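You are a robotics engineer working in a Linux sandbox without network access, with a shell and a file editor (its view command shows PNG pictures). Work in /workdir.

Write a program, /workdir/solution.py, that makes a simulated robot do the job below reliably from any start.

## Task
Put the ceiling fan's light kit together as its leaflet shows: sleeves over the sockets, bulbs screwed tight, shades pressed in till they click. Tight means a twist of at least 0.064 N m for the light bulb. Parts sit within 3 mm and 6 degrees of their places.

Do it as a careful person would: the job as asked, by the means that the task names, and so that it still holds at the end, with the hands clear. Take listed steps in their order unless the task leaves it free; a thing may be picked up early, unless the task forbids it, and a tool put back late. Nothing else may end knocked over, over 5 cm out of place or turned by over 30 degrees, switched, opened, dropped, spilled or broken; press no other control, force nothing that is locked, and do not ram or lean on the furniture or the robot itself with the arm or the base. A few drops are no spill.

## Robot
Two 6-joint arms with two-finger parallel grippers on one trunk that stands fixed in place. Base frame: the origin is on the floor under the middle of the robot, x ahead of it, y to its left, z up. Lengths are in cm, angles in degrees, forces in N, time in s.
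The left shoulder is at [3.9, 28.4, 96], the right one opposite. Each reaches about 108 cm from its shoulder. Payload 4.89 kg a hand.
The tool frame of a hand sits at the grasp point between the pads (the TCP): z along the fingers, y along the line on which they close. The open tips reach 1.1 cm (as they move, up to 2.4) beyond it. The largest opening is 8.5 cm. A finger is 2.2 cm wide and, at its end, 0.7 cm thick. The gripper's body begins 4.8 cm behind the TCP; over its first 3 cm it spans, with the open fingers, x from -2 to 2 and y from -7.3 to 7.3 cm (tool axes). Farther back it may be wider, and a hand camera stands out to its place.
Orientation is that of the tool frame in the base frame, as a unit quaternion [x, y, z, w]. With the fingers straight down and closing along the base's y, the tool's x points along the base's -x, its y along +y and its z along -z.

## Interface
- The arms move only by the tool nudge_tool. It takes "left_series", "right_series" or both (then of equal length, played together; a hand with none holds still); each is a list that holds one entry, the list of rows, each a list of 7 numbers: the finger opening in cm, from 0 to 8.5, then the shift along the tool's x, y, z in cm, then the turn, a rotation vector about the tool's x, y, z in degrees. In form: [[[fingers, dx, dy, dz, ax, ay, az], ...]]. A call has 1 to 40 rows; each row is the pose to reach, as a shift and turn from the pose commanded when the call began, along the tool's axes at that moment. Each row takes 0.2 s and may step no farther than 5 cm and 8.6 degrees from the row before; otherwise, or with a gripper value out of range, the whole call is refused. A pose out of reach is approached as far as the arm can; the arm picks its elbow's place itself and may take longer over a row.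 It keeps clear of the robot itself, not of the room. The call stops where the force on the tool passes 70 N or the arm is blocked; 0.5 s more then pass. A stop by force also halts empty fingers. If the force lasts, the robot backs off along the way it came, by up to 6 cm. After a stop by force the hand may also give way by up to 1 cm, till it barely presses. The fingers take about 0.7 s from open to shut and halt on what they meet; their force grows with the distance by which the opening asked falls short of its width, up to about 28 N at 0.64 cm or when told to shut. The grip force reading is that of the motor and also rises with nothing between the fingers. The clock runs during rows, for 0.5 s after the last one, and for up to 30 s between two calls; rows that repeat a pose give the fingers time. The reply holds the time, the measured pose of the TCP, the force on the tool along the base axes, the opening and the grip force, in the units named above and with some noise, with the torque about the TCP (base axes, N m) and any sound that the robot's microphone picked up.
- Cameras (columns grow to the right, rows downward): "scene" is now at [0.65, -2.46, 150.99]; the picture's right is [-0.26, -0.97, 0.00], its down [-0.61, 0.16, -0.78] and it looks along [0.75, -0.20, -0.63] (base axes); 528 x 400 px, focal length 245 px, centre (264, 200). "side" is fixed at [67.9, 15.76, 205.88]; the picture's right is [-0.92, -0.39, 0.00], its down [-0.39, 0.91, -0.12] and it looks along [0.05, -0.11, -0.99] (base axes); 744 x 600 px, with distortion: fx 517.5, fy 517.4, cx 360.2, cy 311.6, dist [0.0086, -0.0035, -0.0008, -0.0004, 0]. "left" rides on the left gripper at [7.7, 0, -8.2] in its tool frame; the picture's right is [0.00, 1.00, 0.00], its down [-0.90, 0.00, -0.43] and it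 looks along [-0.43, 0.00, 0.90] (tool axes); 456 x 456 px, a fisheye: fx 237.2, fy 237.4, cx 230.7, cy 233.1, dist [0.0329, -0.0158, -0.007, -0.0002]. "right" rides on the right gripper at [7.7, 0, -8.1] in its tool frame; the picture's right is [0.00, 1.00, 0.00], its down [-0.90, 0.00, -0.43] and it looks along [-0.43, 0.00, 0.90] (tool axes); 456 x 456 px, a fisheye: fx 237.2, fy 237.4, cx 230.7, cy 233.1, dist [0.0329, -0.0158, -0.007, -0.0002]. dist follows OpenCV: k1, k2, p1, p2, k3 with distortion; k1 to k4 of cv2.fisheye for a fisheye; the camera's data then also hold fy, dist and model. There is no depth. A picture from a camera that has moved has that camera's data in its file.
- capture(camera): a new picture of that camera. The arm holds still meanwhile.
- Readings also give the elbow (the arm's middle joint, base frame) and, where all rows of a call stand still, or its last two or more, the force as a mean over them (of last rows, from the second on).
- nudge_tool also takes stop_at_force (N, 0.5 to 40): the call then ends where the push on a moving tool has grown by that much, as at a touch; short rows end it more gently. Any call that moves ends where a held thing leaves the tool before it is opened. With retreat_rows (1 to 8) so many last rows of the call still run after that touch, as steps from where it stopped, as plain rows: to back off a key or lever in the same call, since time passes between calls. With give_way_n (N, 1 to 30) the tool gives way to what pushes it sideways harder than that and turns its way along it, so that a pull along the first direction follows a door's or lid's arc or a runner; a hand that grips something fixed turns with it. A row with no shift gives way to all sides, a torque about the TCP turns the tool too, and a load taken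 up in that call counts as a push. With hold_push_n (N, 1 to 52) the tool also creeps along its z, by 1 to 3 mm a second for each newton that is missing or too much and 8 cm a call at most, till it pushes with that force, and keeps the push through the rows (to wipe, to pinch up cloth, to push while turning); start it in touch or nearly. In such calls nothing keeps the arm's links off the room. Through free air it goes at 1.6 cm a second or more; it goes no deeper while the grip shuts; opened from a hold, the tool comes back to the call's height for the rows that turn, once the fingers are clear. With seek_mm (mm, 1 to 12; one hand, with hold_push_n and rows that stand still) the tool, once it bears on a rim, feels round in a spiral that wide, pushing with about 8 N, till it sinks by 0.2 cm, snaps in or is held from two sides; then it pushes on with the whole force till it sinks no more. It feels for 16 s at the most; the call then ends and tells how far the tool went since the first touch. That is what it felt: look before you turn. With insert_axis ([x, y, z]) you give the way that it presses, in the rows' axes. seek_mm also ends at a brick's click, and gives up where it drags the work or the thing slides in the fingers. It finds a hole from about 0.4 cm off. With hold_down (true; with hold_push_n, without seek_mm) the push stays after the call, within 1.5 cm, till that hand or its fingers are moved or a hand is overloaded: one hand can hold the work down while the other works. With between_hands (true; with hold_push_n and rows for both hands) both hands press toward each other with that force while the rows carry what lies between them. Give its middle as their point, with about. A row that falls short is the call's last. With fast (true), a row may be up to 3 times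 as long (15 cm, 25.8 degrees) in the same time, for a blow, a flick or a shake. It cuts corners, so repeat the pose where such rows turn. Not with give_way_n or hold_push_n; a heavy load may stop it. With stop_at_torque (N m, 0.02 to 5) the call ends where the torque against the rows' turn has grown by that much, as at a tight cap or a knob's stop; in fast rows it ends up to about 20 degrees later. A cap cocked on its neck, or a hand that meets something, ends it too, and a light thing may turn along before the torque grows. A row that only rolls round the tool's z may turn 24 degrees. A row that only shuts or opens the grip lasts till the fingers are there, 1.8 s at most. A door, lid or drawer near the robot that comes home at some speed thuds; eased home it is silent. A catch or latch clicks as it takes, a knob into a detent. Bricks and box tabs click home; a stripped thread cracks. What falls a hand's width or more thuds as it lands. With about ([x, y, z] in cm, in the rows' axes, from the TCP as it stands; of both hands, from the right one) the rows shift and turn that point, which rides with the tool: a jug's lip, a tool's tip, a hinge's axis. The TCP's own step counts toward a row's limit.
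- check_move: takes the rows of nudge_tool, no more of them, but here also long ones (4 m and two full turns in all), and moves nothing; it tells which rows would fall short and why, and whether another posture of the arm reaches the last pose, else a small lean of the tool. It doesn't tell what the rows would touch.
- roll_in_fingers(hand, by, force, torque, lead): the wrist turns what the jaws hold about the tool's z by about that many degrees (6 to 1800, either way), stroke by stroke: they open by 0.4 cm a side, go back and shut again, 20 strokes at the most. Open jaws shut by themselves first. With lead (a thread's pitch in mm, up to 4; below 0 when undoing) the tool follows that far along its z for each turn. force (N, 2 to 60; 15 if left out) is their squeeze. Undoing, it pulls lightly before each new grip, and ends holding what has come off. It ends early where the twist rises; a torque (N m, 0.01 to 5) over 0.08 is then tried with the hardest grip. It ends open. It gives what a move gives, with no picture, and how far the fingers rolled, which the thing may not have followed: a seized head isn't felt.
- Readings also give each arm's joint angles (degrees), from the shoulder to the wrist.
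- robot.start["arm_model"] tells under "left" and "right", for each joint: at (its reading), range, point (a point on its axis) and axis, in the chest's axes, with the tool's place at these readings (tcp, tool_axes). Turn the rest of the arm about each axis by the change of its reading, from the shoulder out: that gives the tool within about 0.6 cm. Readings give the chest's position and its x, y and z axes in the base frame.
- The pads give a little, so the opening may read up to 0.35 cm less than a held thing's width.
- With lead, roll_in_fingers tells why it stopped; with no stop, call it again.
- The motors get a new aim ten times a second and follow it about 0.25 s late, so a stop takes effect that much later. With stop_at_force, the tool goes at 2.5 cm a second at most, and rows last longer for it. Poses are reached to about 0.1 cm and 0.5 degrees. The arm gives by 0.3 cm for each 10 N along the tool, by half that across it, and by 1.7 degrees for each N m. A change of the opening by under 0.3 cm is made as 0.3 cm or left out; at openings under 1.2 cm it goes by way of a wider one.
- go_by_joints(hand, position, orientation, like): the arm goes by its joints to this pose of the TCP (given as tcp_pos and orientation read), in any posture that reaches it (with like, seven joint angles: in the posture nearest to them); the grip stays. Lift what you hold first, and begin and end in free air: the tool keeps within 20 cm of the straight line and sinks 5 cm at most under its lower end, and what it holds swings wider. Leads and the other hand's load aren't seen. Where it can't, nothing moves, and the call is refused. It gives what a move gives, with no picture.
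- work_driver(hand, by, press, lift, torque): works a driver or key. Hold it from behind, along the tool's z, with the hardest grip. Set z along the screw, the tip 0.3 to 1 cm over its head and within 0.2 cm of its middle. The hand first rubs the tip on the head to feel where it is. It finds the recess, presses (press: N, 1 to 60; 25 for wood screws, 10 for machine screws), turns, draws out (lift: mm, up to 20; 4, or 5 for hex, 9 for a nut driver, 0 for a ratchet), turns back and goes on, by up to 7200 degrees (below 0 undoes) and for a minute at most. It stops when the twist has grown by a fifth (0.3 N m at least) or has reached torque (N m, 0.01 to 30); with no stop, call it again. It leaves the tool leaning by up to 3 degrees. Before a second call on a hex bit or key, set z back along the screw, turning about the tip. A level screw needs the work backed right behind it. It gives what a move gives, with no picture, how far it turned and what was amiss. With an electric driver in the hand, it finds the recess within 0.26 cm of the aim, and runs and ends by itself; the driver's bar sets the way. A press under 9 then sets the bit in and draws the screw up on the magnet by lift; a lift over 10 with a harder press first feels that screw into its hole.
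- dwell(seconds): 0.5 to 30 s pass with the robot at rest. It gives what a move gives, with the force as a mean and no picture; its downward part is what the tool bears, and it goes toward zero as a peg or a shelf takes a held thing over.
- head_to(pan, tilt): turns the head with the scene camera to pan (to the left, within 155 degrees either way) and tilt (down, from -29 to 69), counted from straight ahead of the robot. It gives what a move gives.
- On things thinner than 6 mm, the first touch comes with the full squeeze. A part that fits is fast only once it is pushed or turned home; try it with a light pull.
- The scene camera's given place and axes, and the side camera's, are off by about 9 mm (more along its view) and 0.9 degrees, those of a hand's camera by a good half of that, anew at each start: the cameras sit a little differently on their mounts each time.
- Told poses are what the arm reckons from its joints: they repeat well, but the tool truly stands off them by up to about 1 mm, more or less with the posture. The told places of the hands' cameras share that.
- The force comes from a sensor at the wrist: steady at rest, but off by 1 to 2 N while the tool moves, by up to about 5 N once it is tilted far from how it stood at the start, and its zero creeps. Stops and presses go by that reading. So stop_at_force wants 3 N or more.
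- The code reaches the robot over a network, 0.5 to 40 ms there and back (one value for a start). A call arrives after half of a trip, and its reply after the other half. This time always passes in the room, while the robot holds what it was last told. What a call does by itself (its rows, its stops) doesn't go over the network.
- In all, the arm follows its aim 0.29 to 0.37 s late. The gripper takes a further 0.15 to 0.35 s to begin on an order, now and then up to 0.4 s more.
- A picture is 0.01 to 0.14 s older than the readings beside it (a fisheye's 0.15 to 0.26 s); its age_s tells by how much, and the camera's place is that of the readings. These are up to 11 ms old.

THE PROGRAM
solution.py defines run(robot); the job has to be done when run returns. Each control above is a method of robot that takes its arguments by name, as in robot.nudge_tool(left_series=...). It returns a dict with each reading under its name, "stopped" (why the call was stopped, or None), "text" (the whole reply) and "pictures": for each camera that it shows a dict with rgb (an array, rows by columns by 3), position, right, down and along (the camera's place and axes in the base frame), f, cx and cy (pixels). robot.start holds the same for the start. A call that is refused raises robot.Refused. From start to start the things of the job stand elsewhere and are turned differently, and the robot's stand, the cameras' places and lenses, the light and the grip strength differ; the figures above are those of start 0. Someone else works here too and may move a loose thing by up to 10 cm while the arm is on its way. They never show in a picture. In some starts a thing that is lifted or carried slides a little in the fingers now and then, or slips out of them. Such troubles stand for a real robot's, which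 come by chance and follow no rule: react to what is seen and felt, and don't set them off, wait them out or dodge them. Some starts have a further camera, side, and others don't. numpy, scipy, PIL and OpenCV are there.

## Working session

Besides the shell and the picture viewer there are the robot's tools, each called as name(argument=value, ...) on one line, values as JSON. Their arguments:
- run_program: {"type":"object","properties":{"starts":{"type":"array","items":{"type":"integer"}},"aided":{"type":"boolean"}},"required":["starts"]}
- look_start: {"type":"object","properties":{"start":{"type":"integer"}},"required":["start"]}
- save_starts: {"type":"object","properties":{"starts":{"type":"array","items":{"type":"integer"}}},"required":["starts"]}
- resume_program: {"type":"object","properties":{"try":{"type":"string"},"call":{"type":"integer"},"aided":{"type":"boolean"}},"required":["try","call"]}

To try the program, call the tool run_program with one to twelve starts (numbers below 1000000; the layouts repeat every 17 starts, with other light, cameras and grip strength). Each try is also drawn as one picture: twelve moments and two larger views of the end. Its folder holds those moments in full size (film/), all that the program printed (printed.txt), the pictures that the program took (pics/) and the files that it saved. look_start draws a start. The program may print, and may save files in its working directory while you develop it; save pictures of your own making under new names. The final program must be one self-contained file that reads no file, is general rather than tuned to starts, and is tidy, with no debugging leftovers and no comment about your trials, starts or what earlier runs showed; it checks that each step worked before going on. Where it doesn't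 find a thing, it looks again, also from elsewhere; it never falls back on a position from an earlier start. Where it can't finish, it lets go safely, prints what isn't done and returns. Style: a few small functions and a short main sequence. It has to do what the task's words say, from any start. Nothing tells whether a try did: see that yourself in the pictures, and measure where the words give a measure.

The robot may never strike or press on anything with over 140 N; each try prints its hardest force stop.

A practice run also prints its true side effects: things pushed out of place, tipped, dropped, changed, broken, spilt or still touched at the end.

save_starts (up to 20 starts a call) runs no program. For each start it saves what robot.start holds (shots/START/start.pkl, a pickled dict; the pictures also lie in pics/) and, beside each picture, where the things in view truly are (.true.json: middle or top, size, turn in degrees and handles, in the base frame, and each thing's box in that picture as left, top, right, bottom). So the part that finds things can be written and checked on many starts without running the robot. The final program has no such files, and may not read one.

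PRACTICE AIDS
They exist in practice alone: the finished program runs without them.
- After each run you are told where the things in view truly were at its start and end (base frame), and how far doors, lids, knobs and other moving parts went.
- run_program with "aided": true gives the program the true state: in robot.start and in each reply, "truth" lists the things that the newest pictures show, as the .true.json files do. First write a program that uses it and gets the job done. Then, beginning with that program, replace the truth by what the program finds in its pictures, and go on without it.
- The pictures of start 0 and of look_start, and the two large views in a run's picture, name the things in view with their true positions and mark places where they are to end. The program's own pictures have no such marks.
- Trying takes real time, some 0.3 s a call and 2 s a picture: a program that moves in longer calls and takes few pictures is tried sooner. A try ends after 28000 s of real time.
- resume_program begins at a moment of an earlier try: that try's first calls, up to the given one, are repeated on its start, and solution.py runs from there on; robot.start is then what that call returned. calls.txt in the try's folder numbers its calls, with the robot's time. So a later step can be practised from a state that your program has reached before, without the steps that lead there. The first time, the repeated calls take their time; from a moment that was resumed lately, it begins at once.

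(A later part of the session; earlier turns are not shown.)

```bash
cd /workdir && cat src/b_plan.py src/c_see.py
```

```text
# ---------------------------------------------------------------- reach and clearance

UPPER_ARM, FOREARM, SIDE_STEP, WRIST_LINK, HAND_LENGTH = 42.5, 39.2, 13.3, 10.0, 24.2
ARM_RADII = np.repeat([4.3, 6.3], [8, 6])


def arm_shape(hand, pos, axes):
    """Spare reach, wrist roll and centres of the balls (ARM_RADII) that cover wrist and forearm."""
    side, along = np.sign(hand.base[1]), axes[..., 2]
    wrist = pos - HAND_LENGTH * along
    x, y, _ = np.moveaxis(wrist - hand.base, -1, 0)
    heading = np.arctan2(y, x) + side * np.arcsin(SIDE_STEP / np.hypot(x, y))
    ahead = np.stack([np.cos(heading), np.sin(heading), 0 * x], -1)
    left = np.cross(UP, ahead)
    link = unit(np.cross(along, left))
    knee = wrist - WRIST_LINK * link
    out, high = ((knee - hand.base) * ahead).sum(-1), knee[..., 2] - hand.base[2]
    span = np.hypot(out, high)
    bend = np.clip((UPPER_ARM ** 2 + span ** 2 - FOREARM ** 2) / (2 * UPPER_ARM * span), -1, 1)
    rise = (np.arctan2(high, out) + np.arccos(bend))[..., None]
    elbow = hand.base + UPPER_ARM * (np.cos(rise) * ahead + np.sin(rise) * UP)
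    cuff = knee + 12.7 * side * left
    balls = [wrist + k * along for k in (-2, 1, 4)] + [wrist - k * link for k in (5, 10, 12)]
    balls += [knee + k * side * left for k in (5, 9, 12, 14.7)] + [cuff + k * (elbow - cuff) for k in (.1, .2, .35, .5)]
    roll = np.degrees(np.arctan2((axes[..., 1] * link).sum(-1), -(axes[..., 0] * link).sum(-1)))
    return UPPER_ARM + FOREARM - span, roll, np.stack(balls, -2)


def hand_shape(gap):
    """Balls (x, y, z, radius in the tool frame) that cover gripper and camera."""
    half, tip = gap / 2, 2.4 - 1.3 * (gap / 8.5) ** 2.5
    finger = [(x, half + 0.5, tip - back, 0.75) for x in (-0.5, 0.5) for back in (0.6, 1.8, 3.0)]
    finger += [(0, half + 1.5, tip - 4.6, 1.7), (0, 3.2 + 0.6 * half, tip - 6.8, 1.8), (0, 5.3, -7.8, 1.9), (0, 2.5, -6, 2.2)]
    body = [(0, 0, -7, 2.6), (0, 0, -12.5, 4.3), (0, 0, -16, 4), (-4, 0, -9.3, 1.9), (-4, 0, -11.3, 1.9),
            (8.3, 0, -9.8, 2), (5.5, 0, -11.2, 1)]
    return np.vstack([body, finger, np.array(finger) * [1, -1, 1, 1]])


def within_reach(hand, pos, R):
    """The place, drawn back towards the shoulder as far as the arm needs."""
    back = unit((hand.base - pos) * (1 - UP))
    for _ in range(4):
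        pos = pos + np.clip(1.5 - arm_shape(hand, pos, R.as_matrix())[0], 0, 8)[..., None] * back
    return pos


def room(hand, scene, point, R, offset, gap):
    """Least clearance or spare reach of each orientation in R on the way down, till the tool's `offset` is at `point`.

    Where there is too little, the shortfalls add up.
    """
    axes, balls, least = R.as_matrix(), hand_shape(gap), 1.3
    for rise in (0, 3, 7, 11, 15):
        pos = point + rise * UP - R.apply(offset)
        pos = within_reach(hand, pos, R) if rise > 3 else pos
        spare, roll, arm = arm_shape(hand, pos, axes)
        gripper = pos[:, None] + np.einsum('nij,kj->nki', axes, balls[:, :3])
        least = np.minimum(least, [spare, (160 - abs(roll)) / 10, (scene.distance(arm, point) - ARM_RADII).min(1),
                                   (scene.distance(gripper, point) - balls[:, 3]).min(1) + 0.4])
    return least.min(0).clip(min=0) + least.clip(max=0).sum(0)


# ---------------------------------------------------------------- pictures

ROUND = np.exp(2j * np.pi * np.arange(32) / 32)


def outline(to_eye, radius, above, below):
    """Points round the visible outline of an upright egg (or a level circle), counted from its middle."""
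    ray = unit(to_eye)[..., None, :]
    across = unit(np.cross(ray, [0.001, 0, 1]))
    normal = ROUND.real[:, None] * across + ROUND.imag[:, None] * np.cross(ray, across)
    normal = normal + ray * radius / np.linalg.norm(to_eye, axis=-1)[..., None, None]
    half = np.where(UP > 0, np.where(normal > 0, above, below), radius)
    return half * unit(half * normal)


class View:
    """A picture from a hand's camera. `mount` is the shift and turn by which the camera is off its told place."""

    def __init__(self, picture, hand):
        self.picture, self.mount = picture, hand.mount
        self.told_axes = np.array([picture['right'], picture['down'], picture['along']]).T
        red, green, blue = cv2.split(np.log(cv2.GaussianBlur(picture['rgb'].astype(np.float32), (0, 0), 0.6) + 12))
        self.tones = {'green': green, 'white': 1.5 * blue - 0.5 * red, 'pale': 2.2 * blue - 1.7 * red}
        self.clear = cv2.circle(np.zeros_like(red), (int(picture['cx']), int(picture['cy'])), 262, 1, -1)
        for *centre, radius in hand_shape(hand.width):
            if centre[0] < 5:
                ball = hand.pos + hand.R.apply(centre)
                rim = self.pixels(ball + outline(self.eye - ball, radius, radius, radius))
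                cv2.fillConvexPoly(self.clear, rim.round().astype(np.int32), 0)

    @property
    def eye(self):
        return self.picture['position'] + self.told_axes @ self.mount[:3]

    def pixels(self, points):
        lens, kind = self.picture, points.dtype
        axes = self.told_axes @ Rot.from_rotvec(self.mount[3:]).as_matrix()
        x, y, z = axes.T.astype(kind) @ (points.reshape(-1, 3) - self.eye.astype(kind)).T
        off = np.hypot(x, y) + 1e-9
        angle = np.arctan2(off, z)
        scale = angle / off * np.polyval(np.r_[lens['dist'][3::-1], 1].astype(kind), np.minimum(angle, 1.3) ** 2)
        uv = np.stack([lens['cx'] + lens['f'] * scale * x, lens['cy'] + lens['fy'] * scale * y], -1)
        return uv.reshape(points.shape[:-1] + (2,))

    def contrast(self, tone, probes, steps):
        """How much brighter the first probe of each step is than the second; 0 where the gripper hides them."""
        uv = self.pixels(np.asarray(probes, np.float32)).astype(np.float32)
        values = [cv2.remap(self.tones[tone], place, None, cv2.INTER_LINEAR) for place in uv]
        clear = np.minimum(*[cv2.remap(self.clear, uv[k], None, cv2.INTER_LINEAR) for k in (0, -1)])
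        return np.array([np.tanh(2.5 * (values[a] - values[b])) for a, b in steps]), clear


class Look:
    """What a part shows of itself: a bright ring of width `wall`, or the edge of a bright disc or egg."""

    def __init__(self, tone, radius, above=0, below=0, wall=None):
        self.tone, self.shape, self.wall = tone, (radius, above, below), wall
        offsets = [-1.15 * wall, 0, 1.15 * wall] if wall else [-0.3, -0.07, 0.07, 0.3]
        self.scales = 1 + np.array(offsets) / radius

    def match(self, view, centres, leans=None):
        """Score (1 at best) and visible share for each of the centres."""
        rim = outline(view.eye - centres, *self.shape)
        if leans is not None:
            rim = rim + np.cross(leans[:, None], rim)
        probes = [centres[:, None] + scale * rim for scale in self.scales]
        steps, clear = view.contrast(self.tone, probes, [(1, 0), (1, 2)] if self.wall else [(0, 3), (1, 2)])
        score = (steps.min(0) + steps.mean(0)) / 2
        return (score * clear).mean(-1), clear.mean(-1)


LOOKS = {'socket': Look('green', 0.76, wall=0.26), 'sleeve': Look('green', 1.08, wall=0.26),
         'bulb': Look('pale', 1.69, 3.7, 2.6), 'shade': Look('white', 5.17)}


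def grid(*spans, n):
    return np.stack(np.meshgrid(*[np.linspace(-span, span, n) for span in spans], indexing='ij'), -1).reshape(-1, len(spans))


def climb(score, start, spans, n=13, rounds=4):
    """Search ever finer grids round start for the highest score."""
    for k in range(rounds):
        tries = start + grid(*spans, n=n) * min(1, 4 / n) ** k
        scores = score(tries)
        start = tries[scores.argmax()]
    return start, scores.max()


def level(places, height):
    return np.c_[places, np.full(len(places), height)]


def settle(views, look, centre, span):
    """The best fit near a centre at its height, and its score where it is visible."""
    place, total = climb(lambda tries: sum(look.match(view, level(tries, centre[2]))[0] for view in views),
                         centre[:2], (span, span), n=max(13, int(span / 0.07)))
    seen = sum(look.match(view, level([place], centre[2]))[1][0] for view in views)
    return place, total / max(seen, 0.7)


def calibrate(views, rings):
    """Fit the camera's mount and the places of the rings to where the pictures show them."""
    mount = views[0].mount
    for span in (2.0, 0.8, 0.4):
        marks = []
        for view, (k, ring) in product(views, enumerate(rings)):
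            place, score = settle([view], LOOKS['socket'], ring, span)
            if score > 0.3:
                marks.append((view, k, view.pixels(np.r_[place, ring[2]])))

        def misses(values):
            mount[:] = values[:6]
            errors = [view.pixels(values[6:].reshape(3, 3)[k]) - pixel for view, k, pixel in marks]
            return np.r_[np.ravel(errors), 0.3 * mount / np.repeat([0.5, 0.01], 3)]

        fit = least_squares(misses, np.r_[mount, rings.ravel()], loss='soft_l1', f_scale=0.3, x_scale='jac')
        mount[:], rings = fit.x[:6], fit.x[6:].reshape(3, 3)
    trace('calibrated', len(marks), np.sqrt(np.mean(fit.fun ** 2)), mount[:3], np.degrees(mount[3:]), rings)
    if len(marks) < 18 or np.median(abs(fit.fun)) > 0.5:
        raise Setback('the pictures of the fitter do not agree')
    return rings


def search(views, look, height, middle, spans, most=8):
    """The best separate fits (place, score) in a wide area, over all views."""
    axes = [np.arange(-span, span, 0.25) + mid for mid, span in zip(middle, spans)]
    places = np.stack(np.meshgrid(*axes, indexing='ij'), -1)
    total, seen = np.zeros((2,) + places.shape[:2])
    for view in views:
        near = np.linalg.norm(places - view.eye[:2], axis=-1) < 1.6 * (view.eye[2] - height)
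        for part in np.array_split(np.flatnonzero(near), near.sum() // 4000 + 1):
            if len(part):
                score, share = look.match(view, level(places.reshape(-1, 2)[part], height))
                total.flat[part] += score
                seen.flat[part] += share
    scores = total / (seen + 0.5)
    peaks = scores == maximum_filter(scores, int(8 * look.shape[0]) + 3)
    order = np.argsort(-scores[peaks])[:most]
    return list(zip(places[peaks][order], scores[peaks][order]))


BULB_GLASS = np.array([(-3.05, 0.6), (-1.4, 1.36), (-0.7, 1.63), (0, 1.71), (0.8, 1.62), (1.6, 1.41), (2.4, 1.14),
                       (3.0, 0.84), (3.48, 0.56), (3.73, 0.32)])
BULB_BASE = (-3.9, 0.46)


def bulb_slide(view, middle, R):
    """Shift and lean of a held bulb, from the edges of glass and base (height, radius) against whatever is behind."""
    normals = unit(outline(view.eye - middle, 1.7, 1.7, 1.7))
    knots = (np.c_[normals[:, 2], np.hypot(*normals[:, :2].T)] @ BULB_GLASS.T).argmax(1)
    profile = np.vstack([BULB_GLASS[knots], np.tile(BULB_BASE, (sum(knots == 0), 1))])
    normals = np.vstack([normals, normals[knots == 0]])
    rim = profile[:, :1] * UP + profile[:, 1:] * unit(normals * (1 - UP))

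    def match(poses):
        places = middle + rim + R.apply(level(poses[:, :2], 0))[:, None] + np.cross(level(poses[:, 2:], 0)[:, None], rim)
        probes = [places + offset * normals for offset in (-0.18, -0.06, 0.06, 0.18)]
        edges = np.abs([view.contrast(tone, probes, [(0, 3), (1, 2)])[0] for tone in ('green', 'pale')])
        return edges.max(0).mean((0, 2)) - (poses[:, 2:] ** 2).sum(1)

    lean = np.r_[climb(match, np.zeros(4), (0.6, 0.25, 0.22, 0.22), n=11, rounds=3)[0][2:], 0]
    return 0 * UP, lean * (np.degrees(np.linalg.norm(lean)) > 2.5)


def shade_slide(view, rim, R):
    """Shift and lean of a held shade, which can slide along the pads and pivot between them. Small ones count as a sag."""
    def placed(poses):
        leans = R.apply(level(poses[:, 2:], 0))
        return R.apply(np.insert(poses[:, :2], 1, 0, axis=1)) + np.cross(leans, R.apply([0, 3.9, 1.2])), leans

    def match(poses):
        shifts, leans = placed(poses)
        return LOOKS['shade'].match(view, rim + shifts, leans)[0] - poses ** 2 @ [0.06, 0.04, 2, 2]

    pose, score = climb(match, np.array([0, 0.3, 0, 0]), (0.8, 0.9, 0.17, 0.2), rounds=3)
    (shift,), (lean,) = placed(pose[None] * (score > 0.2))
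    foot, lean = shift + np.cross(lean, -8.6 * UP), lean * (1 - UP)
    trace('shade slide', pose, score, foot)
    marked = np.hypot(*foot[:2]) > 0.5 or np.degrees(np.linalg.norm(lean)) > 3
    return (shift, lean) if marked else (shift * UP, 0 * UP)


BOARD_WIDTH, BOARD_HEIGHT, BOARD_LEAN, FOOT_DEPTH = 42, 30.4, np.radians(30), 19.3


def leaflet_match(views, top, poses):
    """How well the white edges of the leaflet's board and foot fit each pose (x, y of the right corner, heading)."""
    back = np.stack([np.cos(poses[:, 2]), np.sin(poses[:, 2]), 0 * poses[:, 2]], -1)[:, None]
    left, rise = np.cross(UP, back), np.sin(BOARD_LEAN) * back + np.cos(BOARD_LEAN) * UP
    corner, t = level(poses[:, :2], top)[:, None], np.linspace(0.04, 0.96, 10)[:, None]
    edges = [(corner + t * 25 * left, rise), (corner + t * BOARD_HEIGHT * rise, left), (corner + t * FOOT_DEPTH * back, left)]
    probes = [np.concatenate([edge + offset * inward for edge, inward in edges], 1) for offset in (0.8, 0.25, -0.25, -0.8)]
    steps, clear = map(np.array, zip(*[view.contrast('white', probes, [(0, 3), (1, 2)]) for view in views]))
    return (steps.mean(1) * clear).sum((0, 2)) / (clear.sum((0, 2)) + 15)


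def find_leaflet(views, top):
    poses = np.stack(np.meshgrid(np.arange(55, 105, 1.0), np.arange(-10, 45, 1.0), np.radians(np.arange(-24, 25, 4))), -1).reshape(-1, 3)
    rough = poses[np.concatenate([leaflet_match(views, top, part) for part in np.array_split(poses, 8)]).argmax()]
    return climb(lambda tries: leaflet_match(views, top, tries), rough, (1.2, 1.2, 0.07), n=9, rounds=3)
```

```bash
cd /workdir && cat src/d_scene.py src/z_debug.py dev/dry.py dev/t17.py dev/t18.py; ls runs | tail -20; ls
```

```text
# ---------------------------------------------------------------- the scene

ORDER = ('sleeve', 'bulb', 'shade')
RING, CUP_FLOOR, SOCKET_CIRCLE = 7.55, 3.95, 8.2
LOOSE_HEIGHTS = {'sleeve': 3.5, 'bulb': 4.9, 'shade': 8.62}
STAGE_LOOKS = [(LOOKS['socket'], RING), (LOOKS['sleeve'], 7.45), (LOOKS['bulb'], 10.4), (LOOKS['shade'], 12.65)]
LOOSE_SHAPES = {'sleeve': [(1.2, 3.5)], 'bulb': [(3.2, 2.2), (1.75, 6.5), (1.1, 8.0), (0.5, 8.7)], 'shade': [(5.1, 8.8)]}
STAGE_SHAPES = [[(3, 5.1), (0.9, 7.6)], [(3, 5.1), (1.2, 7.6)], [(3, 5.1), (1.75, 12), (1.1, 13.5), (0.5, 14.2)],
                [(5.1, 12.9), (0.5, 14.2)]]
WORK_AREA = (85, -18), (28, 54)
SURVEY_HEIGHT = 117
SURVEY = [(78, -44, 0, 0), (78, -20, 0, 0), (70, 4, 0, 0), (88, 0, 30, 30), (90, -20, 0, 25), (90, -44, 0, 25)]
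ROUND_THE_FITTER = [(-120, 0, 0), (0, 33, 90), (-50, 25, 0), (0, 5, 0), (0, 35, 0), (60, 25, 0), (120, 0, 0)]


def triangle(choices, arms):
    """Of the candidates (place, score) for each socket, the best three that lie like `arms` round their middle."""
    found = []
    for trio in product(*choices):
        places = np.array([place for place, _ in trio])
        spokes = (places - places.mean(0)) @ [1, 1j]
        factor = np.vdot(arms, spokes) / np.vdot(arms, arms)
        if abs(spokes - factor * arms).max() < 0.5 and abs(abs(factor) - 1) < 0.12 and abs(np.angle(factor)) < 1.1:
            found.append((sum(score for _, score in trio), abs(factor), places))
    return max(found, key=lambda fit: fit[0], default=(0, 1, None))


def first_rings(views):
    """The sockets' brass rings. The size of their triangle in a picture tells how far below the camera they are."""
    arms = SOCKET_CIRCLE * np.exp(2j * np.pi * np.arange(3) / 3)
    for depth in (31, 38, 25):
        height = SURVEY_HEIGHT + 7 - depth
        fits = [(*triangle([search([view], LOOKS['socket'], height, *WORK_AREA)] * 3, arms), view.eye) for view in views]
        score, size, places, eye = max(fits, key=lambda fit: fit[0])
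        if score > 0.8:
            return eye + (level(places, height) - eye) / size
    raise Setback('the fitter is not to be seen')


class Scene:
    """What the right hand's camera has found: dresser top, sockets and their stages, loose parts and leaflet."""

    def __init__(self, hand):
        self.hand, self.stages, self.turned, self.surveys = hand, [0, 0, 0], [0, 0, 0], 0

    def explore(self):
        """The first look: find the fitter, calibrate the camera on it and find the loose things."""
        self.hand.mount[:] = 0
        hand, views = self.hand, self.sweep()
        rings = first_rings(views)
        for angles in ROUND_THE_FITTER:
            R = tool(*angles)
            hand.go(within_reach(hand, rings.mean(0) - R.apply([4.3, 0, 11.4]), R), R)
            views.append(hand.look())
        rings = calibrate(views, rings)
        self.top = rings[:, 2].mean() - RING
        self.sockets = rings[np.argsort(-np.linalg.norm(rings - hand.base, axis=1)), :2]
        self.find_loose(views[:len(SURVEY)])

    def at(self, place, height):
        return np.r_[place[:2], self.top + height]

    def sweep(self):
        """Pictures from a row of places over the dresser; each sweep looks from a little elsewhere."""
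        hand, views, aside = self.hand, [], 7 * np.sin(2.4 * self.surveys)
        self.surveys += 1
        hand.go(within_reach(hand, np.r_[hand.pos[:2], SURVEY_HEIGHT], hand.R))
        for x, y, azimuth, tilt in SURVEY:
            R = tool(azimuth - aside, tilt)
            hand.go(within_reach(hand, np.array([x, y + aside, SURVEY_HEIGHT]), R), R)
            views.append(hand.look())
        return views

    def survey(self, socket, stage):
        """Find everything anew, and whether the socket has reached the stage."""
        views, hub = self.sweep(), self.sockets.mean(0)
        self.stages[socket] = stage - 1
        fits = {s: search(views, STAGE_LOOKS[s][0], self.top + STAGE_LOOKS[s][1], hub, (21, 21)) for s in {stage, *self.stages}}
        choices = [fits[s] + fits[stage] * (k == socket) for k, s in enumerate(self.stages)]
        score, _, places = triangle(choices, (self.sockets - hub) @ [1, 1j])
        trace('survey', score, places)
        if score < 0.5:
            raise Setback('the fitter is not to be seen')
        self.sockets = places
        look, height = STAGE_LOOKS[stage]
        score = max(settle(views, look, self.at(places[socket], height + rise), 0.6)[1] for rise in (0, 0.4, 0.8, 1.2))
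        trace('stage', stage, score)
        if score > 0.3:
            self.stages[socket] = stage
        self.find_loose(views)

    def find_loose(self, views):
        self.loose = {}
        for kind, least in (('shade', 0.35), ('bulb', 0.33), ('sleeve', 0.16)):
            left = sum(stage <= ORDER.index(kind) for stage in self.stages)
            taken = np.array([*self.sockets, *self.loose.get('shade', [])])
            fits = search(views, LOOKS[kind], self.top + LOOSE_HEIGHTS[kind], *WORK_AREA) if left else []
            trace(kind, fits)
            places = [place for place, score in fits if score > least and np.linalg.norm(taken - place, axis=1).min() > 4]
            self.loose[kind] = [settle(views, LOOKS[kind], self.at(place, LOOSE_HEIGHTS[kind]), 0.3)[0] for place in places[:left]]
        self.leaflet, score = find_leaflet(views, self.top)
        trace('leaflet', self.leaflet, score)

    def refind(self, view, kind, place, span=1.5, least=0.4):
        """The exact place of a loose part, or None if it is not there."""
        found, score = settle([view], LOOKS[kind], self.at(place, LOOSE_HEIGHTS[kind]), span)
        trace('refind', kind, place, found - place, score)
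        return found if score > least else None

    def follow_fitter(self, view, socket, rise=0, least=0.35):
        """Find the socket, or its last part at `rise` over its seat. The fitter slides a little when it is worked on."""
        hub = self.sockets.mean(0)
        arms = (self.sockets - hub) @ [1, 1j]
        looks, heights = zip(*[STAGE_LOOKS[stage] for stage in self.stages])
        heights = self.top + np.array(heights) + rise * np.eye(3)[socket]

        def places(poses):
            turned = arms[:, None] * np.exp(1j * poses[:, 2] / SOCKET_CIRCLE)
            return hub + poses[:, :2] + np.stack([turned.real, turned.imag], -1)

        def match(poses):
            scores = [look.match(view, level(tries, height))[0] for look, tries, height in zip(looks, places(poses), heights)]
            scores = np.maximum(scores, 0.25 * (np.arange(3) != socket)[:, None])
            return scores.sum(0) - 0.03 * (poses ** 2).sum(1)

        pose, _ = climb(match, np.zeros(3), (1.6, 1.6, 1.6), n=23)
        found = places(pose[None])[:, 0]
        found[socket], score = settle([view], looks[socket], np.r_[found[socket], heights[socket]], 0.15)
        trace('fitter', self.stages, socket, pose, found[socket] - places(pose[None])[socket, 0], score)
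        if score < least:
            raise Setback('the socket does not look as it should')
        self.sockets = found

    def distance(self, points, own):
        """From points to the dresser, the leaflet and all parts but the one at `own`."""
        posts = [(place, LOOSE_SHAPES[kind]) for kind in ORDER for place in self.loose[kind]]
        posts += [(place, STAGE_SHAPES[stage]) for place, stage in zip(self.sockets, self.stages)]
        posts += [(self.sockets.mean(0), [(3.3, 5.7), (1, 7.6)])]
        high = points[..., 2] - self.top
        least = np.where(points[..., 0] > WORK_AREA[0][0] - WORK_AREA[1][0], high, np.inf)
        for place, steps in posts:
            if np.linalg.norm(place - own[:2]) > 1:
                away = np.linalg.norm(points[..., :2] - place, axis=-1)
                for radius, height in steps:
                    least = np.minimum(least, np.hypot(np.maximum(away - radius, 0), np.maximum(high - height, 0)))
        local = (points - self.at(self.leaflet, 0)) @ Rot.from_euler('ZY', [self.leaflet[2], BOARD_LEAN]).as_matrix()
        board = np.clip(local, [-0.2, 0, 0], [0.2, BOARD_WIDTH, BOARD_HEIGHT])
        return np.minimum(least, np.linalg.norm(local - board, axis=-1))


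# ---------------------------------------------------------------- development only
import pickle, sys, time
_LOG, _STATE = open('log.txt', 'w'), dict(n=0, call=0, t=0)
def _fmt(x):
    if isinstance(x, np.ndarray): return '[' + ' '.join(_fmt(v) for v in x) + ']'
    if isinstance(x, (list, tuple)): return '(' + ', '.join(_fmt(v) for v in x) + ')'
    return f'{x:.2f}' if isinstance(x, (float, np.floating)) else str(x)
def trace(*a): print('>>', *[_fmt(x) for x in a], file=_LOG, flush=True)
def _callers():
    f, out = sys._getframe(2), []
    while f and f.f_code.co_name != 'run': out.append(f.f_code.co_name); f = f.f_back
    return [n for n in out[::-1] if n not in ('play', 'look', '__init__', '<listcomp>')]
_play, _look, _read = Hand.play, Hand.look, Hand.read
def _read2(self, reply):
    self.reply = reply
    return _read(self, reply)
def _play2(self, shifts, turns, **o):
    n = len(self.sounds); stopped = _play(self, shifts, turns, **o); _STATE['call'] += 1
    print(_STATE['call'], f"t{self.reply['time_s']:.0f}", self.side[0], '/'.join(_callers()[-3:]), _fmt(self.pos), 'zyz', self.R.as_euler('ZYZ', degrees=True).round().astype(int), 'F', self.force, f'tw {self.twist:.2f} w {self.width}', (stopped or '').split(':',1)[-1][:110], *self.sounds[n:], file=_LOG, flush=True)
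    T = [t for t in self.reply.get('truth') or [] if t['name'].split()[-1] in ORDER and np.hypot(*(t['centre'] - self.pos)[:2]) < (6.5 if 'shade' in t['name'] else 3)]
    if T and self.pos[2] < 104: print('      ', *[f"{t['name'][-6:]} {t['centre']} {t.get('tilt')}" for t in T[-2:]], file=_LOG, flush=True)
    return stopped
def _look2(self):
    r = self.robot.capture(camera=self.side); _STATE['call'] += 1
    name = f"{_STATE['call']:03d}_{'_'.join(_callers()[-2:])}"
    pickle.dump(dict(pic=r['pictures'][self.side], truth=r.get('truth'), p=self.pos, q=self.R.as_quat(), gap=self.width, mount=self.mount.copy()), open(name + '.pkl', 'wb'))
    print(_STATE['call'], 'picture', name, file=_LOG, flush=True)
    return View(r['pictures'][self.side], self)
Hand.play, Hand.look, Hand.read = _play2, _look2, _read2
import warnings; warnings.filterwarnings('ignore', message='Gimbal')
"""kinematic dry run: perfect moves, no pictures; checks code paths, reach and clearance along all paths"""
import sys,time; sys.path.insert(0,'dev')
from plan2 import *
import plan2
globals().update(build('a_motion.py','b_plan.py','c_see.py','d_scene.py','e_job.py'))
class Robot:
    def __init__(s):
        s.start=st; s.p={k:np.array(st[k+'_tcp_pos']) for k in H}; s.R={k:Rot.from_quat(st[k+'_orientation']) for k in H}; s.worst={}; s.t=0; s.turned=0; s.w=8.5
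    def nudge_tool(s,**k):
        side='left' if 'left_series' in k else 'right'; rows=np.array(k[side+'_series'][0]); assert len(rows)<=40
        d=np.diff(np.vstack([np.zeros(7),rows]),axis=0); assert np.linalg.norm(d[:,1:4],axis=1).max()<=5
        Q=Rot.from_rotvec(np.vstack([np.zeros(3),rows[:,4:]]),degrees=True); assert np.degrees((Q[:-1].inv()*Q[1:]).magnitude()).max()<=8.6
        ab=np.array(k.get('about',[0,0,0.])); R=s.R[side]*Q[1:]; P=s.p[side]+s.R[side].apply(rows[:,1:4]+ab)-R.apply(ab); s.t+=len(rows)*.2+.5
        fn=[f.name for f in __import__('traceback').extract_stack()]; out={}; text=''; stopped=None; tw=0
        if 'lower' in fn: P=P+0.8*UP*np.linspace(0,1,len(P))[:,None]
        if 'press' in fn and 'stop_at_force' in k: text='heard: snap'; P[:,2]+=0.6
        if 'stroke' in fn: s.turned+=np.linalg.norm(rows[-1,4:]); stopped='torque' if s.turned>1050 else None
        if 'creep' in fn: tw=-0.2
        if 'take' in fn: s.turned=0
        h=s.hands[side]; sc=s.scene; spare,roll,arm=arm_shape(h,P,R.as_matrix()); b=hand_shape(rows[-1,0]); g=P[:,None]+np.einsum('nij,kj->nki',R.as_matrix(),b[:,:3])
        tag=side[0]+':'+'/'.join([f for f in fn if f not in('play','go','shift','nudge_tool','<module>','install','fetch_and_put_on','run')][-2:])
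        if sc:
            pts=[*sc.sockets,*sum(sc.loose.values(),[])]; tipp=P[P[:,2].argmin()]+R[int(P[:,2].argmin())].apply([0,3.8*('shade' in s.kind and rows[-1,0]<5),1.5]); own=min(pts,key=lambda q:np.linalg.norm(q-tipp[:2]))
            if np.linalg.norm(own-tipp[:2])>3.5: own=np.zeros(2)
            for name,v in (('spare',spare.min()),('roll',(170-abs(roll).max())/10),('arm',(sc.distance(arm,own)-ARM_RADII).min()),('hand',(sc.distance(g,own)-b[:,3]).min()),('wall',104.5-(g[...,0]+b[:,3]).max())):
                if v<0.25: s.worst[name+' '+tag]=min(s.worst.get(name+' '+tag,9),round(float(v),1))
        s.p[side],s.R[side]=P[-1],R[-1]
        w={1.7:2.3,2.6:3.4,0:0.5}.get(rows[-1,0],rows[-1,0])
        return {side+'_tcp_pos':P[-1],side+'_orientation':R[-1].as_quat(),side+'_ft_force':[0,0,-5*('thread_takes' in fn)],side+'_wrist_torque':R[-1].apply([0,0,tw]),side+'_finger_gap':w,'text':text,'stopped':stopped}
Hand.look=lambda s:None
NS['allow_for_slide']=lambda *a:0
plan2.Scene=Scene
Scene.refind=lambda s,v,k,p,*a:p; Scene.follow_fitter=lambda *a,**o:None
_r=Hand.read
def rd(s,r): s.reply=r; return _r(s,r)
Hand.read=rd
for i in map(int,sys.argv[1:]) if sys.argv[1:] else range(17):
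    rb=Robot(); left,right=Hand(rb,'left'),Hand(rb,'right'); rb.hands=dict(left=left,right=right); rb.scene=None; rb.kind=''
    log=[]; NS['trace']=lambda *a: log.append(a) if a[0] in('chosen','screw','hand over','pressed') else 0
    park(left); sc=scene(i); sc.hand=right; sc.surveys=0; sc.turned=[0,0,0]; rb.scene=sc; t=time.time(); sc.sweep()
    R=tool(120,0); right.go(within_reach(right,sc.at(sc.sockets.mean(0),RING)-R.apply([4.3,0,11.4]),R),R)
    for kind,socket in product(ORDER,range(3)): rb.kind=kind; install(left,right,sc,kind,socket,False)
    back_off(right,sc); park(right)
    print(i,f'{rb.t:.0f}s cpu {time.time()-t:.0f}',' '.join(f'{a[3]:.1f}@{a[4]}' if a[0]=='chosen' else f'[{a[1]}:{a[2]:.0f},{a[3]:.0f}]' if a[0]=='screw' else f'p{a[4]}' if a[0]=='pressed' else str(a) for a in log),rb.worst)

def restore(robot, run, stages):
    left, right = Hand(robot, 'left'), Hand(robot, 'right'); d = pickle.load(open(f'/workdir/runs/{run}/scene.pk', 'rb'))
    scene = Scene(right); right.mount[:] = d.pop('mount'); scene.__dict__.update(d); scene.stages = stages; scene.surveys = 1
    return left, right, scene
def run(robot):
    left, right, scene = restore(robot, '032_start45', [2, 1, 1])
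    S = np.array([[96.2, -13.4], [82.6, -9.5], [86.0, -23.2]]); print(scene.sockets); scene.sockets = S
    scene.loose['sleeve'] = []; scene.loose['bulb'] = [np.array([86.9, 5.1]), np.array([80.4, 4.8])]
    right.gap = 2.6; right.load = Load('bulb', GRIPS['bulb'], scene.loose['bulb'].pop(), tool(4, 0), Rot.identity())
    put_on(right, scene, 1, 0)
    screw_bulb(right, scene, 1)
    look_at_socket(right, scene, 1, right.R)

def restore(robot, run, stages):
    left, right = Hand(robot, 'left'), Hand(robot, 'right'); d = pickle.load(open(f'/workdir/runs/{run}/scene.pk', 'rb'))
    scene = Scene(right); right.mount[:] = d.pop('mount'); scene.__dict__.update(d); scene.stages = stages; scene.surveys = 1
    return left, right, scene
def run(robot):
    """Grip each shade off its usual pose on purpose, then treat the hold as the usual one."""
    left, right, scene = restore(robot, '032_start40', [2, 2, 2])
    scene.loose['sleeve'] = []; scene.loose['bulb'] = []
    scene.follow_fitter(right.look(), 2)
    for socket, (off, rot) in enumerate([((0, 0, 0.8), (0, 0, 0)), ((0, 0, 0.2), (0, 8, 0)), ((0.5, 0, 0.4), (0, -7, 0))]):
        best, tilt, place = choose(right, scene, 'shade', socket); grip = GRIPS['shade']
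        R = tool(roomiest(rooms(right, scene, grip, place, 0, tilt)), tilt, grip.roll); Q = Rot.from_rotvec(rot, degrees=True)
        pivot = np.array([0, 0, 1.2]); odd = grip._replace(offset=Q.inv().apply(grip.offset - pivot) + pivot + off)
        take(right, scene, 'shade', odd, place, R * Q)
        right.load = right.load._replace(grip=grip, R=R)
        try:
            put_on(right, scene, socket, tilt)
            if not clicked(right): click_shade(right, scene, socket)
            look_at_socket(right, scene, socket, right.R)
        except Setback as why: print(why); return
032_start43
032_start44
032_start45
032_start46
032_start47
033_start40
034_start45
035_start40
036_start48
036_start49
036_start50
036_start51
036_start52
036_start53
036_start54
036_start55
036_start56
036_start57
036_start58
036_start59
__pycache__
build.sh
dev
old
pics
runs
shots
solution.py
src
start0
summ.py
```

```bash
cd /workdir && sed -n 1,400p runs/036_start50/log.txt | grep -n "" | sed -n '120,175p' | cut -c1-230
```

```text
120:>> slide [0.00 0.00 0.00] [-0.00 -0.00 0.00]
121:93 t181 r put_on/line_up/go [90.73 -18.40 104.57] zyz [ 60 170   2] F [-0.2  0.  -0.1] tw -0.04 w 3.46 
122:94 t184 r put_on/line_up/go [93.20 -17.67 99.49] zyz [ 58 170   0] F [ 0.5  0.8 -0.5] tw -0.03 w 3.46 
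123:95 t187 r put_on/lower/shift [93.12 -17.69 97.95] zyz [ 59 170   2] F [-2.7 -0.4 -0.8] tw -0.02 w 3.46  the force on the tool changed by as much as was asked; the commanded pose now lies on the row's line, as far 
124:96 t204 r put_on/lower/shift [93.63 -18.46 97.68] zyz [ 59 169   1] F [6.4 0.1 4.6] tw -0.03 w 3.46 
125:>> lowered 6.96 6.90 None
126:97 t207 r thread_takes/stroke/shift [93.56 -18.33 97.62] zyz [-26 169   1] F [4.1 0.6 4.3] tw -0.03 w 3.46 
127:98 t208 r put_on/thread_takes/shift [93.56 -18.34 97.62] zyz [-26 169   1] F [4.1 0.9 2.7] tw -0.03 w 3.46 
128:99 t209 r put_on/thread_takes/shift [93.56 -18.34 97.62] zyz [-26 169   1] F [3.9 1.  0.8] tw -0.01 w 3.46 
129:100 t210 r put_on/thread_takes/shift [93.56 -18.34 97.62] zyz [-26 169   2] F [ 3.8  1.  -0.4] tw -0.03 w 3.46 
130:101 t212 r put_on/thread_takes/shift [93.56 -18.34 97.62] zyz [-26 169   2] F [ 3.9  1.4 -0.5] tw -0.01 w 3.46 
131:102 t213 r put_on/thread_takes/shift [93.55 -18.34 97.62] zyz [-26 169   1] F [ 3.8  1.1 -2.4] tw -0.01 w 3.46 
132:103 t215 r line_up/hover/go [90.37 -19.11 106.98] zyz [-26 169   1] F [  0.    1.4 -13.1] tw -0.01 w 3.38 
133:104 t219 r line_up/hover/go [89.67 -18.63 106.83] zyz [ 59 170   2] F [  0.5   0.9 -13.9] tw -0.02 w 3.38 
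134:105 picture 105_put_on_line_up
135:>> fitter (1, 1, 1) 0 [0.55 -1.00 -0.48] [0.00 0.00] 0.08
136:106 t223 r set_down/hover/go [76.65 4.57 107.09] zyz [ -1 170   1] F [ 3.2  0.5 -1.9] tw -0.08 w 3.35 
137:107 t225 r back_off/set_down/go [76.79 4.97 104.17] zyz [  3 170   4] F [ 1.   0.9 -0.4] tw -0.02 w 3.53  the force on the tool passed its limit at 96 N (the readings are from after the stop); the commanded pose is 
138:108 t226 r set_down/hover/go [76.80 4.89 106.56] zyz [  4 169   5] F [ -0.3   0.3 -13.5] tw 0.00 w 3.49 
139:109 t228 r set_down/hover/go [76.92 4.59 106.85] zyz [ -3 170  -1] F [  0.    1.2 -13.8] tw -0.03 w 3.49 
140:110 t230 r back_off/set_down/go [76.97 4.49 104.71] zyz [  5 170   6] F [ 0.2  0.5 -3.2] tw -0.02 w 3.53  the force on the tool passed its limit at 96 N (the readings are from after the stop); the commanded pose is 
141:111 t232 r set_down/hover/go [76.98 4.49 106.57] zyz [  5 169   6] F [ -0.4   0.6 -13.5] tw -0.02 w 3.49 
142:112 t233 r set_down/hover/go [76.81 4.55 106.81] zyz [ -1 170   0] F [  0.    0.8 -13.6] tw -0.01 w 3.49 
143:113 t235 r back_off/set_down/go [76.98 4.54 104.72] zyz [  6 170   7] F [ 0.3  1.1 -3.3] tw 0.02 w 3.53  the force on the tool passed its limit at 96 N (the readings are from after the stop); the commanded pose is 
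144:114 t236 r set_down/hover/go [76.99 4.56 106.53] zyz [  5 169   6] F [ -0.2   1.  -13.3] tw -0.00 w 3.49 
145:115 t237 r set_down/hover/go [76.83 4.54 106.87] zyz [  0 170   1] F [ -0.3   1.3 -13.2] tw 0.00 w 3.49 
146:116 t239 r back_off/set_down/go [76.92 4.61 104.70] zyz [  4 170   5] F [ 0.3  1.4 -3.5] tw -0.01 w 3.53  the force on the tool passed its limit at 94 N (the readings are from after the stop); the commanded pose is 
147:117 t240 r set_down/hover/go [76.96 4.57 106.53] zyz [  4 169   5] F [  0.2   1.3 -13.7] tw -0.01 w 3.49 
148:118 t242 r set_down/hover/go [76.76 4.63 106.86] zyz [ -2 170  -1] F [ -0.2   0.9 -13.8] tw -0.01 w 3.49 
149:119 t243 r back_off/set_down/go [76.90 4.55 104.71] zyz [  5 170   6] F [ 0.4  1.3 -3.9] tw 0.02 w 3.53  the force on the tool passed its limit at 94 N (the readings are from after the stop); the commanded pose is 
150:120 t245 r set_down/hover/go [76.91 4.51 106.51] zyz [  4 169   5] F [  0.2   1.  -13.8] tw -0.01 w 3.49 
151:121 t246 r set_down/hover/go [76.81 4.58 106.89] zyz [ -1 170   0] F [ -0.1   1.2 -13.7] tw 0.00 w 3.49 
152:122 t248 r back_off/set_down/go [76.94 4.64 104.71] zyz [  5 170   6] F [ 0.5  0.8 -3.9] tw -0.00 w 3.53  the force on the tool passed its limit at 95 N (the readings are from after the stop); the commanded pose is 
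153:123 t249 r set_down/hover/go [76.96 4.62 106.53] zyz [  4 169   6] F [ -0.4   0.8 -13.3] tw -0.02 w 3.49 
154:124 t250 r set_down/hover/go [76.81 4.55 106.84] zyz [ -1 170   1] F [ -0.7   1.6 -13.8] tw 0.01 w 3.49 
155:125 t252 r back_off/set_down/go [76.91 4.53 104.73] zyz [  6 170   7] F [-0.3  0.4 -4.3] tw 0.00 w 3.53  the force on the tool passed its limit at 94 N (the readings are from after the stop); the commanded pose is 
156:126 t254 r set_down/hover/go [76.95 4.51 106.51] zyz [  5 169   6] F [ -0.3   0.3 -13.6] tw -0.01 w 3.49 
157:127 t255 r set_down/hover/go [76.81 4.60 106.89] zyz [ -3 170  -1] F [ -0.4   1.4 -13.4] tw 0.00 w 3.49 
158:128 t257 r back_off/set_down/go [76.93 4.54 104.71] zyz [  4 170   6] F [-0.4  1.1 -4.5] tw -0.00 w 3.53  the force on the tool passed its limit at 91 N (the readings are from after the stop); the commanded pose is 
159:129 t258 r set_down/hover/go [77.02 4.61 106.52] zyz [  4 169   6] F [ -0.1   1.  -14. ] tw -0.01 w 3.49 
160:130 t259 r set_down/hover/go [76.78 4.46 106.87] zyz [ -1 170   1] F [ -0.4   0.9 -14. ] tw 0.00 w 3.49 
161:131 t261 r back_off/set_down/go [76.93 4.51 104.71] zyz [  6 170   7] F [-1.   1.6 -5.3] tw 0.00 w 3.53  the force on the tool passed its limit at 92 N (the readings are from after the stop); the commanded pose is 
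162:132 t262 r set_down/hover/go [76.96 4.51 106.56] zyz [  5 169   6] F [ -0.8   1.  -13.6] tw -0.02 w 3.49 
163:133 t264 r set_down/hover/go [76.81 4.59 106.86] zyz [ -3 170  -1] F [  0.1   1.3 -13.6] tw -0.01 w 3.49 
164:134 t266 r back_off/set_down/go [76.98 4.60 104.70] zyz [  5 170   7] F [-1.3  0.9 -4. ] tw -0.01 w 3.53  the force on the tool passed its limit at 91 N (the readings are from after the stop); the commanded pose is 
165:135 t267 r set_down/hover/go [77.05 4.59 106.51] zyz [  5 169   6] F [ -0.2   1.  -13.2] tw 0.01 w 3.49 
166:136 t268 r set_down/hover/go [76.73 4.56 106.86] zyz [  0 170   1] F [ -0.4   1.5 -13.8] tw -0.01 w 3.49 
167:137 t270 r back_off/set_down/go [76.91 4.54 104.72] zyz [  4 170   5] F [-1.   0.7 -4.5] tw 0.00 w 3.53  the force on the tool passed its limit at 91 N (the readings are from after the stop); the commanded pose is 
```

```bash
cd /workdir && for r in runs/036_start*; do echo $r; grep -E "lowered|thread_takes" $r/log.txt | awk '/lowered/{l=$0; next} {if(l){printf "%s\n", substr(l,1,60); l=""} ; if ($0 ~ /stroke/) {print "    S", $1,$5,$6,$7, $(NF-8),$(NF-7),$(NF-6),$(NF-5),$(NF-4),$(NF-3)} }' | head -14; done 2>&1 | head -120
```

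```text
runs/036_start48
>> lowered 7.12 6.90 stopped in row 11 (right hand): the for
    S 104 [87.32 -10.98 98.09] -2] F [-0.4 3.6 2.1] tw
>> lowered 7.00 6.90 stopped in row 2 (right hand): it sank 
    S 117 [87.31 -10.67 97.63] -1] F [-0.8 0.1 0.2] tw
>> lowered 7.01 6.90 stopped in row 2 (right hand): it sank 
    S 211 [73.73 -5.93 97.61] F [-2.1 2.8 1. ] tw
>> lowered 7.03 6.90 None
    S 309 [76.07 -20.27 97.61] 0] F [-0.3 0.3 5.4] tw
runs/036_start49
>> lowered 6.99 6.90 stopped in row 11 (right hand): the for
    S 99 [94.25 -15.99 97.65] F [ 0.7 -3.5 0.2] tw
>> lowered 7.02 6.90 stopped in row 2 (right hand): it sank 
    S 204 [80.57 -12.28 97.68] -67] F [-3.5 -0.5 0.2] tw
>> lowered 6.91 6.90 stopped in row 12 (right hand): the for
    S 296 [84.54 -25.79 97.57] -34] F [-2.5 -3.1 -0.1] tw
runs/036_start50
>> lowered 6.96 6.90 None
    S 97 [93.56 -18.33 97.62] 1] F [4.1 0.6 4.3] tw
runs/036_start51
>> lowered 7.06 6.90 stopped in row 10 (right hand): the for
    S 142 [88.03 -19.42 97.95] [ 0.1 -2.6 0. ] tw
>> lowered 7.04 6.90 stopped in row 11 (right hand): the for
    S 154 [87.99 -19.58 97.63] F [ 3.2 -2. 0.2] tw
>> lowered 7.01 6.90 stopped in row 2 (right hand): it sank 
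    S 251 [77.60 -9.88 97.60] -67] F [-0.1 -4. 0.4] tw
>> lowered 7.06 6.90 stopped in row 2 (right hand): it sank 
    S 342 [74.28 -23.90 97.65] -1] F [-0.8 -3.8 -1.2] tw
runs/036_start52
>> lowered 7.05 6.90 stopped in row 2 (right hand): it sank 
    S 98 [90.27 -14.91 97.57] F [ 2.6 -3.1 1.3] tw
>> lowered 7.03 6.90 stopped in row 2 (right hand): it sank 
    S 202 [79.89 -5.46 97.59] 0] F [-0.3 -4.9 1.2] tw
>> lowered 7.06 6.90 None
    S 300 [76.48 -19.92 97.58] F [ 1.7 -3. 4.7] tw
runs/036_start53
>> lowered 6.99 6.90 stopped in row 2 (right hand): it sank 
    S 98 [93.03 -18.91 97.61] -2] F [-0.6 -0.4 -0.7] tw
>> lowered 6.97 6.90 stopped in row 2 (right hand): it sank 
    S 210 [81.86 -10.57 97.62] F [ 0.3 0. -0.4] tw
>> lowered 7.06 6.90 stopped in row 11 (right hand): the for
    S 312 [80.07 -24.81 97.67] F [0.1 0.5 0. ] tw
runs/036_start54
>> lowered 7.04 6.90 stopped in row 2 (right hand): it sank 
    S 98 [92.28 -10.13 97.68] F [ 4.9 1.2 -0.1] tw
>> lowered 6.90 6.90 stopped in row 12 (right hand): the for
    S 220 [85.26 -22.18 97.54] F [ 0.2 -0.5 -0.6] tw
>> lowered 6.96 6.90 None
    S 316 [77.87 -9.37 97.57] F [ 1.6 -5. 3.1] tw
runs/036_start55
>> lowered 7.07 6.90 stopped in row 10 (right hand): the for
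    S 131 [89.71 -17.86 97.89] F [-0.3 -0.4 0. ] tw
>> lowered 7.11 6.90 stopped in row 10 (right hand): the for
    S 143 [89.86 -17.93 98.00] 56] F [-0.6 -0.4 -0.3] tw
>> lowered 7.01 6.90 stopped in row 11 (right hand): the for
    S 189 [89.94 -18.00 97.59] F [ 1.7 -2.5 -0.8] tw
>> lowered 6.86 6.90 stopped in row 12 (right hand): the for
    S 290 [79.35 -8.74 97.42] -84] F [-1.8 -0.7 -3.5] tw
>> lowered 7.10 6.90 stopped in row 11 (right hand): the for
    S 385 [76.38 -22.54 97.64] 1] F [-2.7 -4.3 -0.9] tw
runs/036_start56
>> lowered 6.99 6.90 stopped in row 12 (right hand): the for
    S 129 [92.28 -17.59 97.62] 1] F [-1.8 -2.6 -3.5] tw
>> lowered 7.07 6.90 stopped in row 11 (right hand): the for
    S 223 [79.19 -12.78 97.93] 80] F [-0.3 -1. -0.3] tw
>> lowered 6.98 6.90 stopped in row 2 (right hand): it sank 
    S 236 [78.91 -12.76 97.62] F [ 0.8 0. -0.9] tw
>> lowered 7.02 6.90 stopped in row 2 (right hand): it sank 
    S 333 [81.50 -26.72 97.62] -1] F [-2. -5.2 -0.6] tw
runs/036_start57
>> lowered 6.98 6.90 stopped in row 2 (right hand): it sank 
    S 117 [89.99 -19.62 97.71] F [ 1.8 1.5 -0.9] tw
>> lowered 6.96 6.90 stopped in row 2 (right hand): it sank 
    S 245 [78.04 -12.61 97.75] 76] F [-3.1 -3. 1.5] tw
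>> lowered 6.96 6.90 stopped in row 2 (right hand): it sank 
    S 258 [77.80 -11.69 97.69] 10] F [-2.4 4.5 -1.4] tw
>> lowered 7.00 6.90 stopped in row 11 (right hand): the for
    S 352 [77.08 -26.35 97.71] F [ 1.5 2.1 -0.9] tw
runs/036_start58
>> lowered 7.00 6.90 stopped in row 2 (right hand): it sank 
    S 100 [92.86 -10.42 97.63] F [2.8 2.3 2. ] tw
>> lowered 7.03 6.90 stopped in row 11 (right hand): the for
    S 197 [86.71 -22.60 97.85] -27] F [-0.4 -0.2 -0.3] tw
>> lowered 7.05 6.90 stopped in row 11 (right hand): the for
    S 209 [86.76 -22.80 97.67] -22] F [-0.6 -4.1 -0.7] tw
>> lowered 6.98 6.90 stopped in row 2 (right hand): it sank 
    S 304 [79.06 -10.49 97.59] -11] F [-4.7 1.1 2.8] tw
>> lowered 6.79 6.90 stopped in row 2 (right hand): it sank 
    S 317 [79.56 -8.90 97.28] -18] F [-0.7 -0.8 0.2] tw
runs/036_start59
>> lowered 6.98 6.90 stopped in row 11 (right hand): the for
    S 104 [85.57 -19.68 97.65] 56] F [0.4 0.5 0.8] tw
>> lowered 7.02 6.90 stopped in row 11 (right hand): the for
    S 200 [79.33 -6.89 97.68] F [-0.9 -0.5 0. ] tw
>> lowered 6.98 6.90 stopped in row 2 (right hand): it sank 
    S 293 [71.03 -18.59 97.63] F [ 0. -2.4 0.2] tw
```

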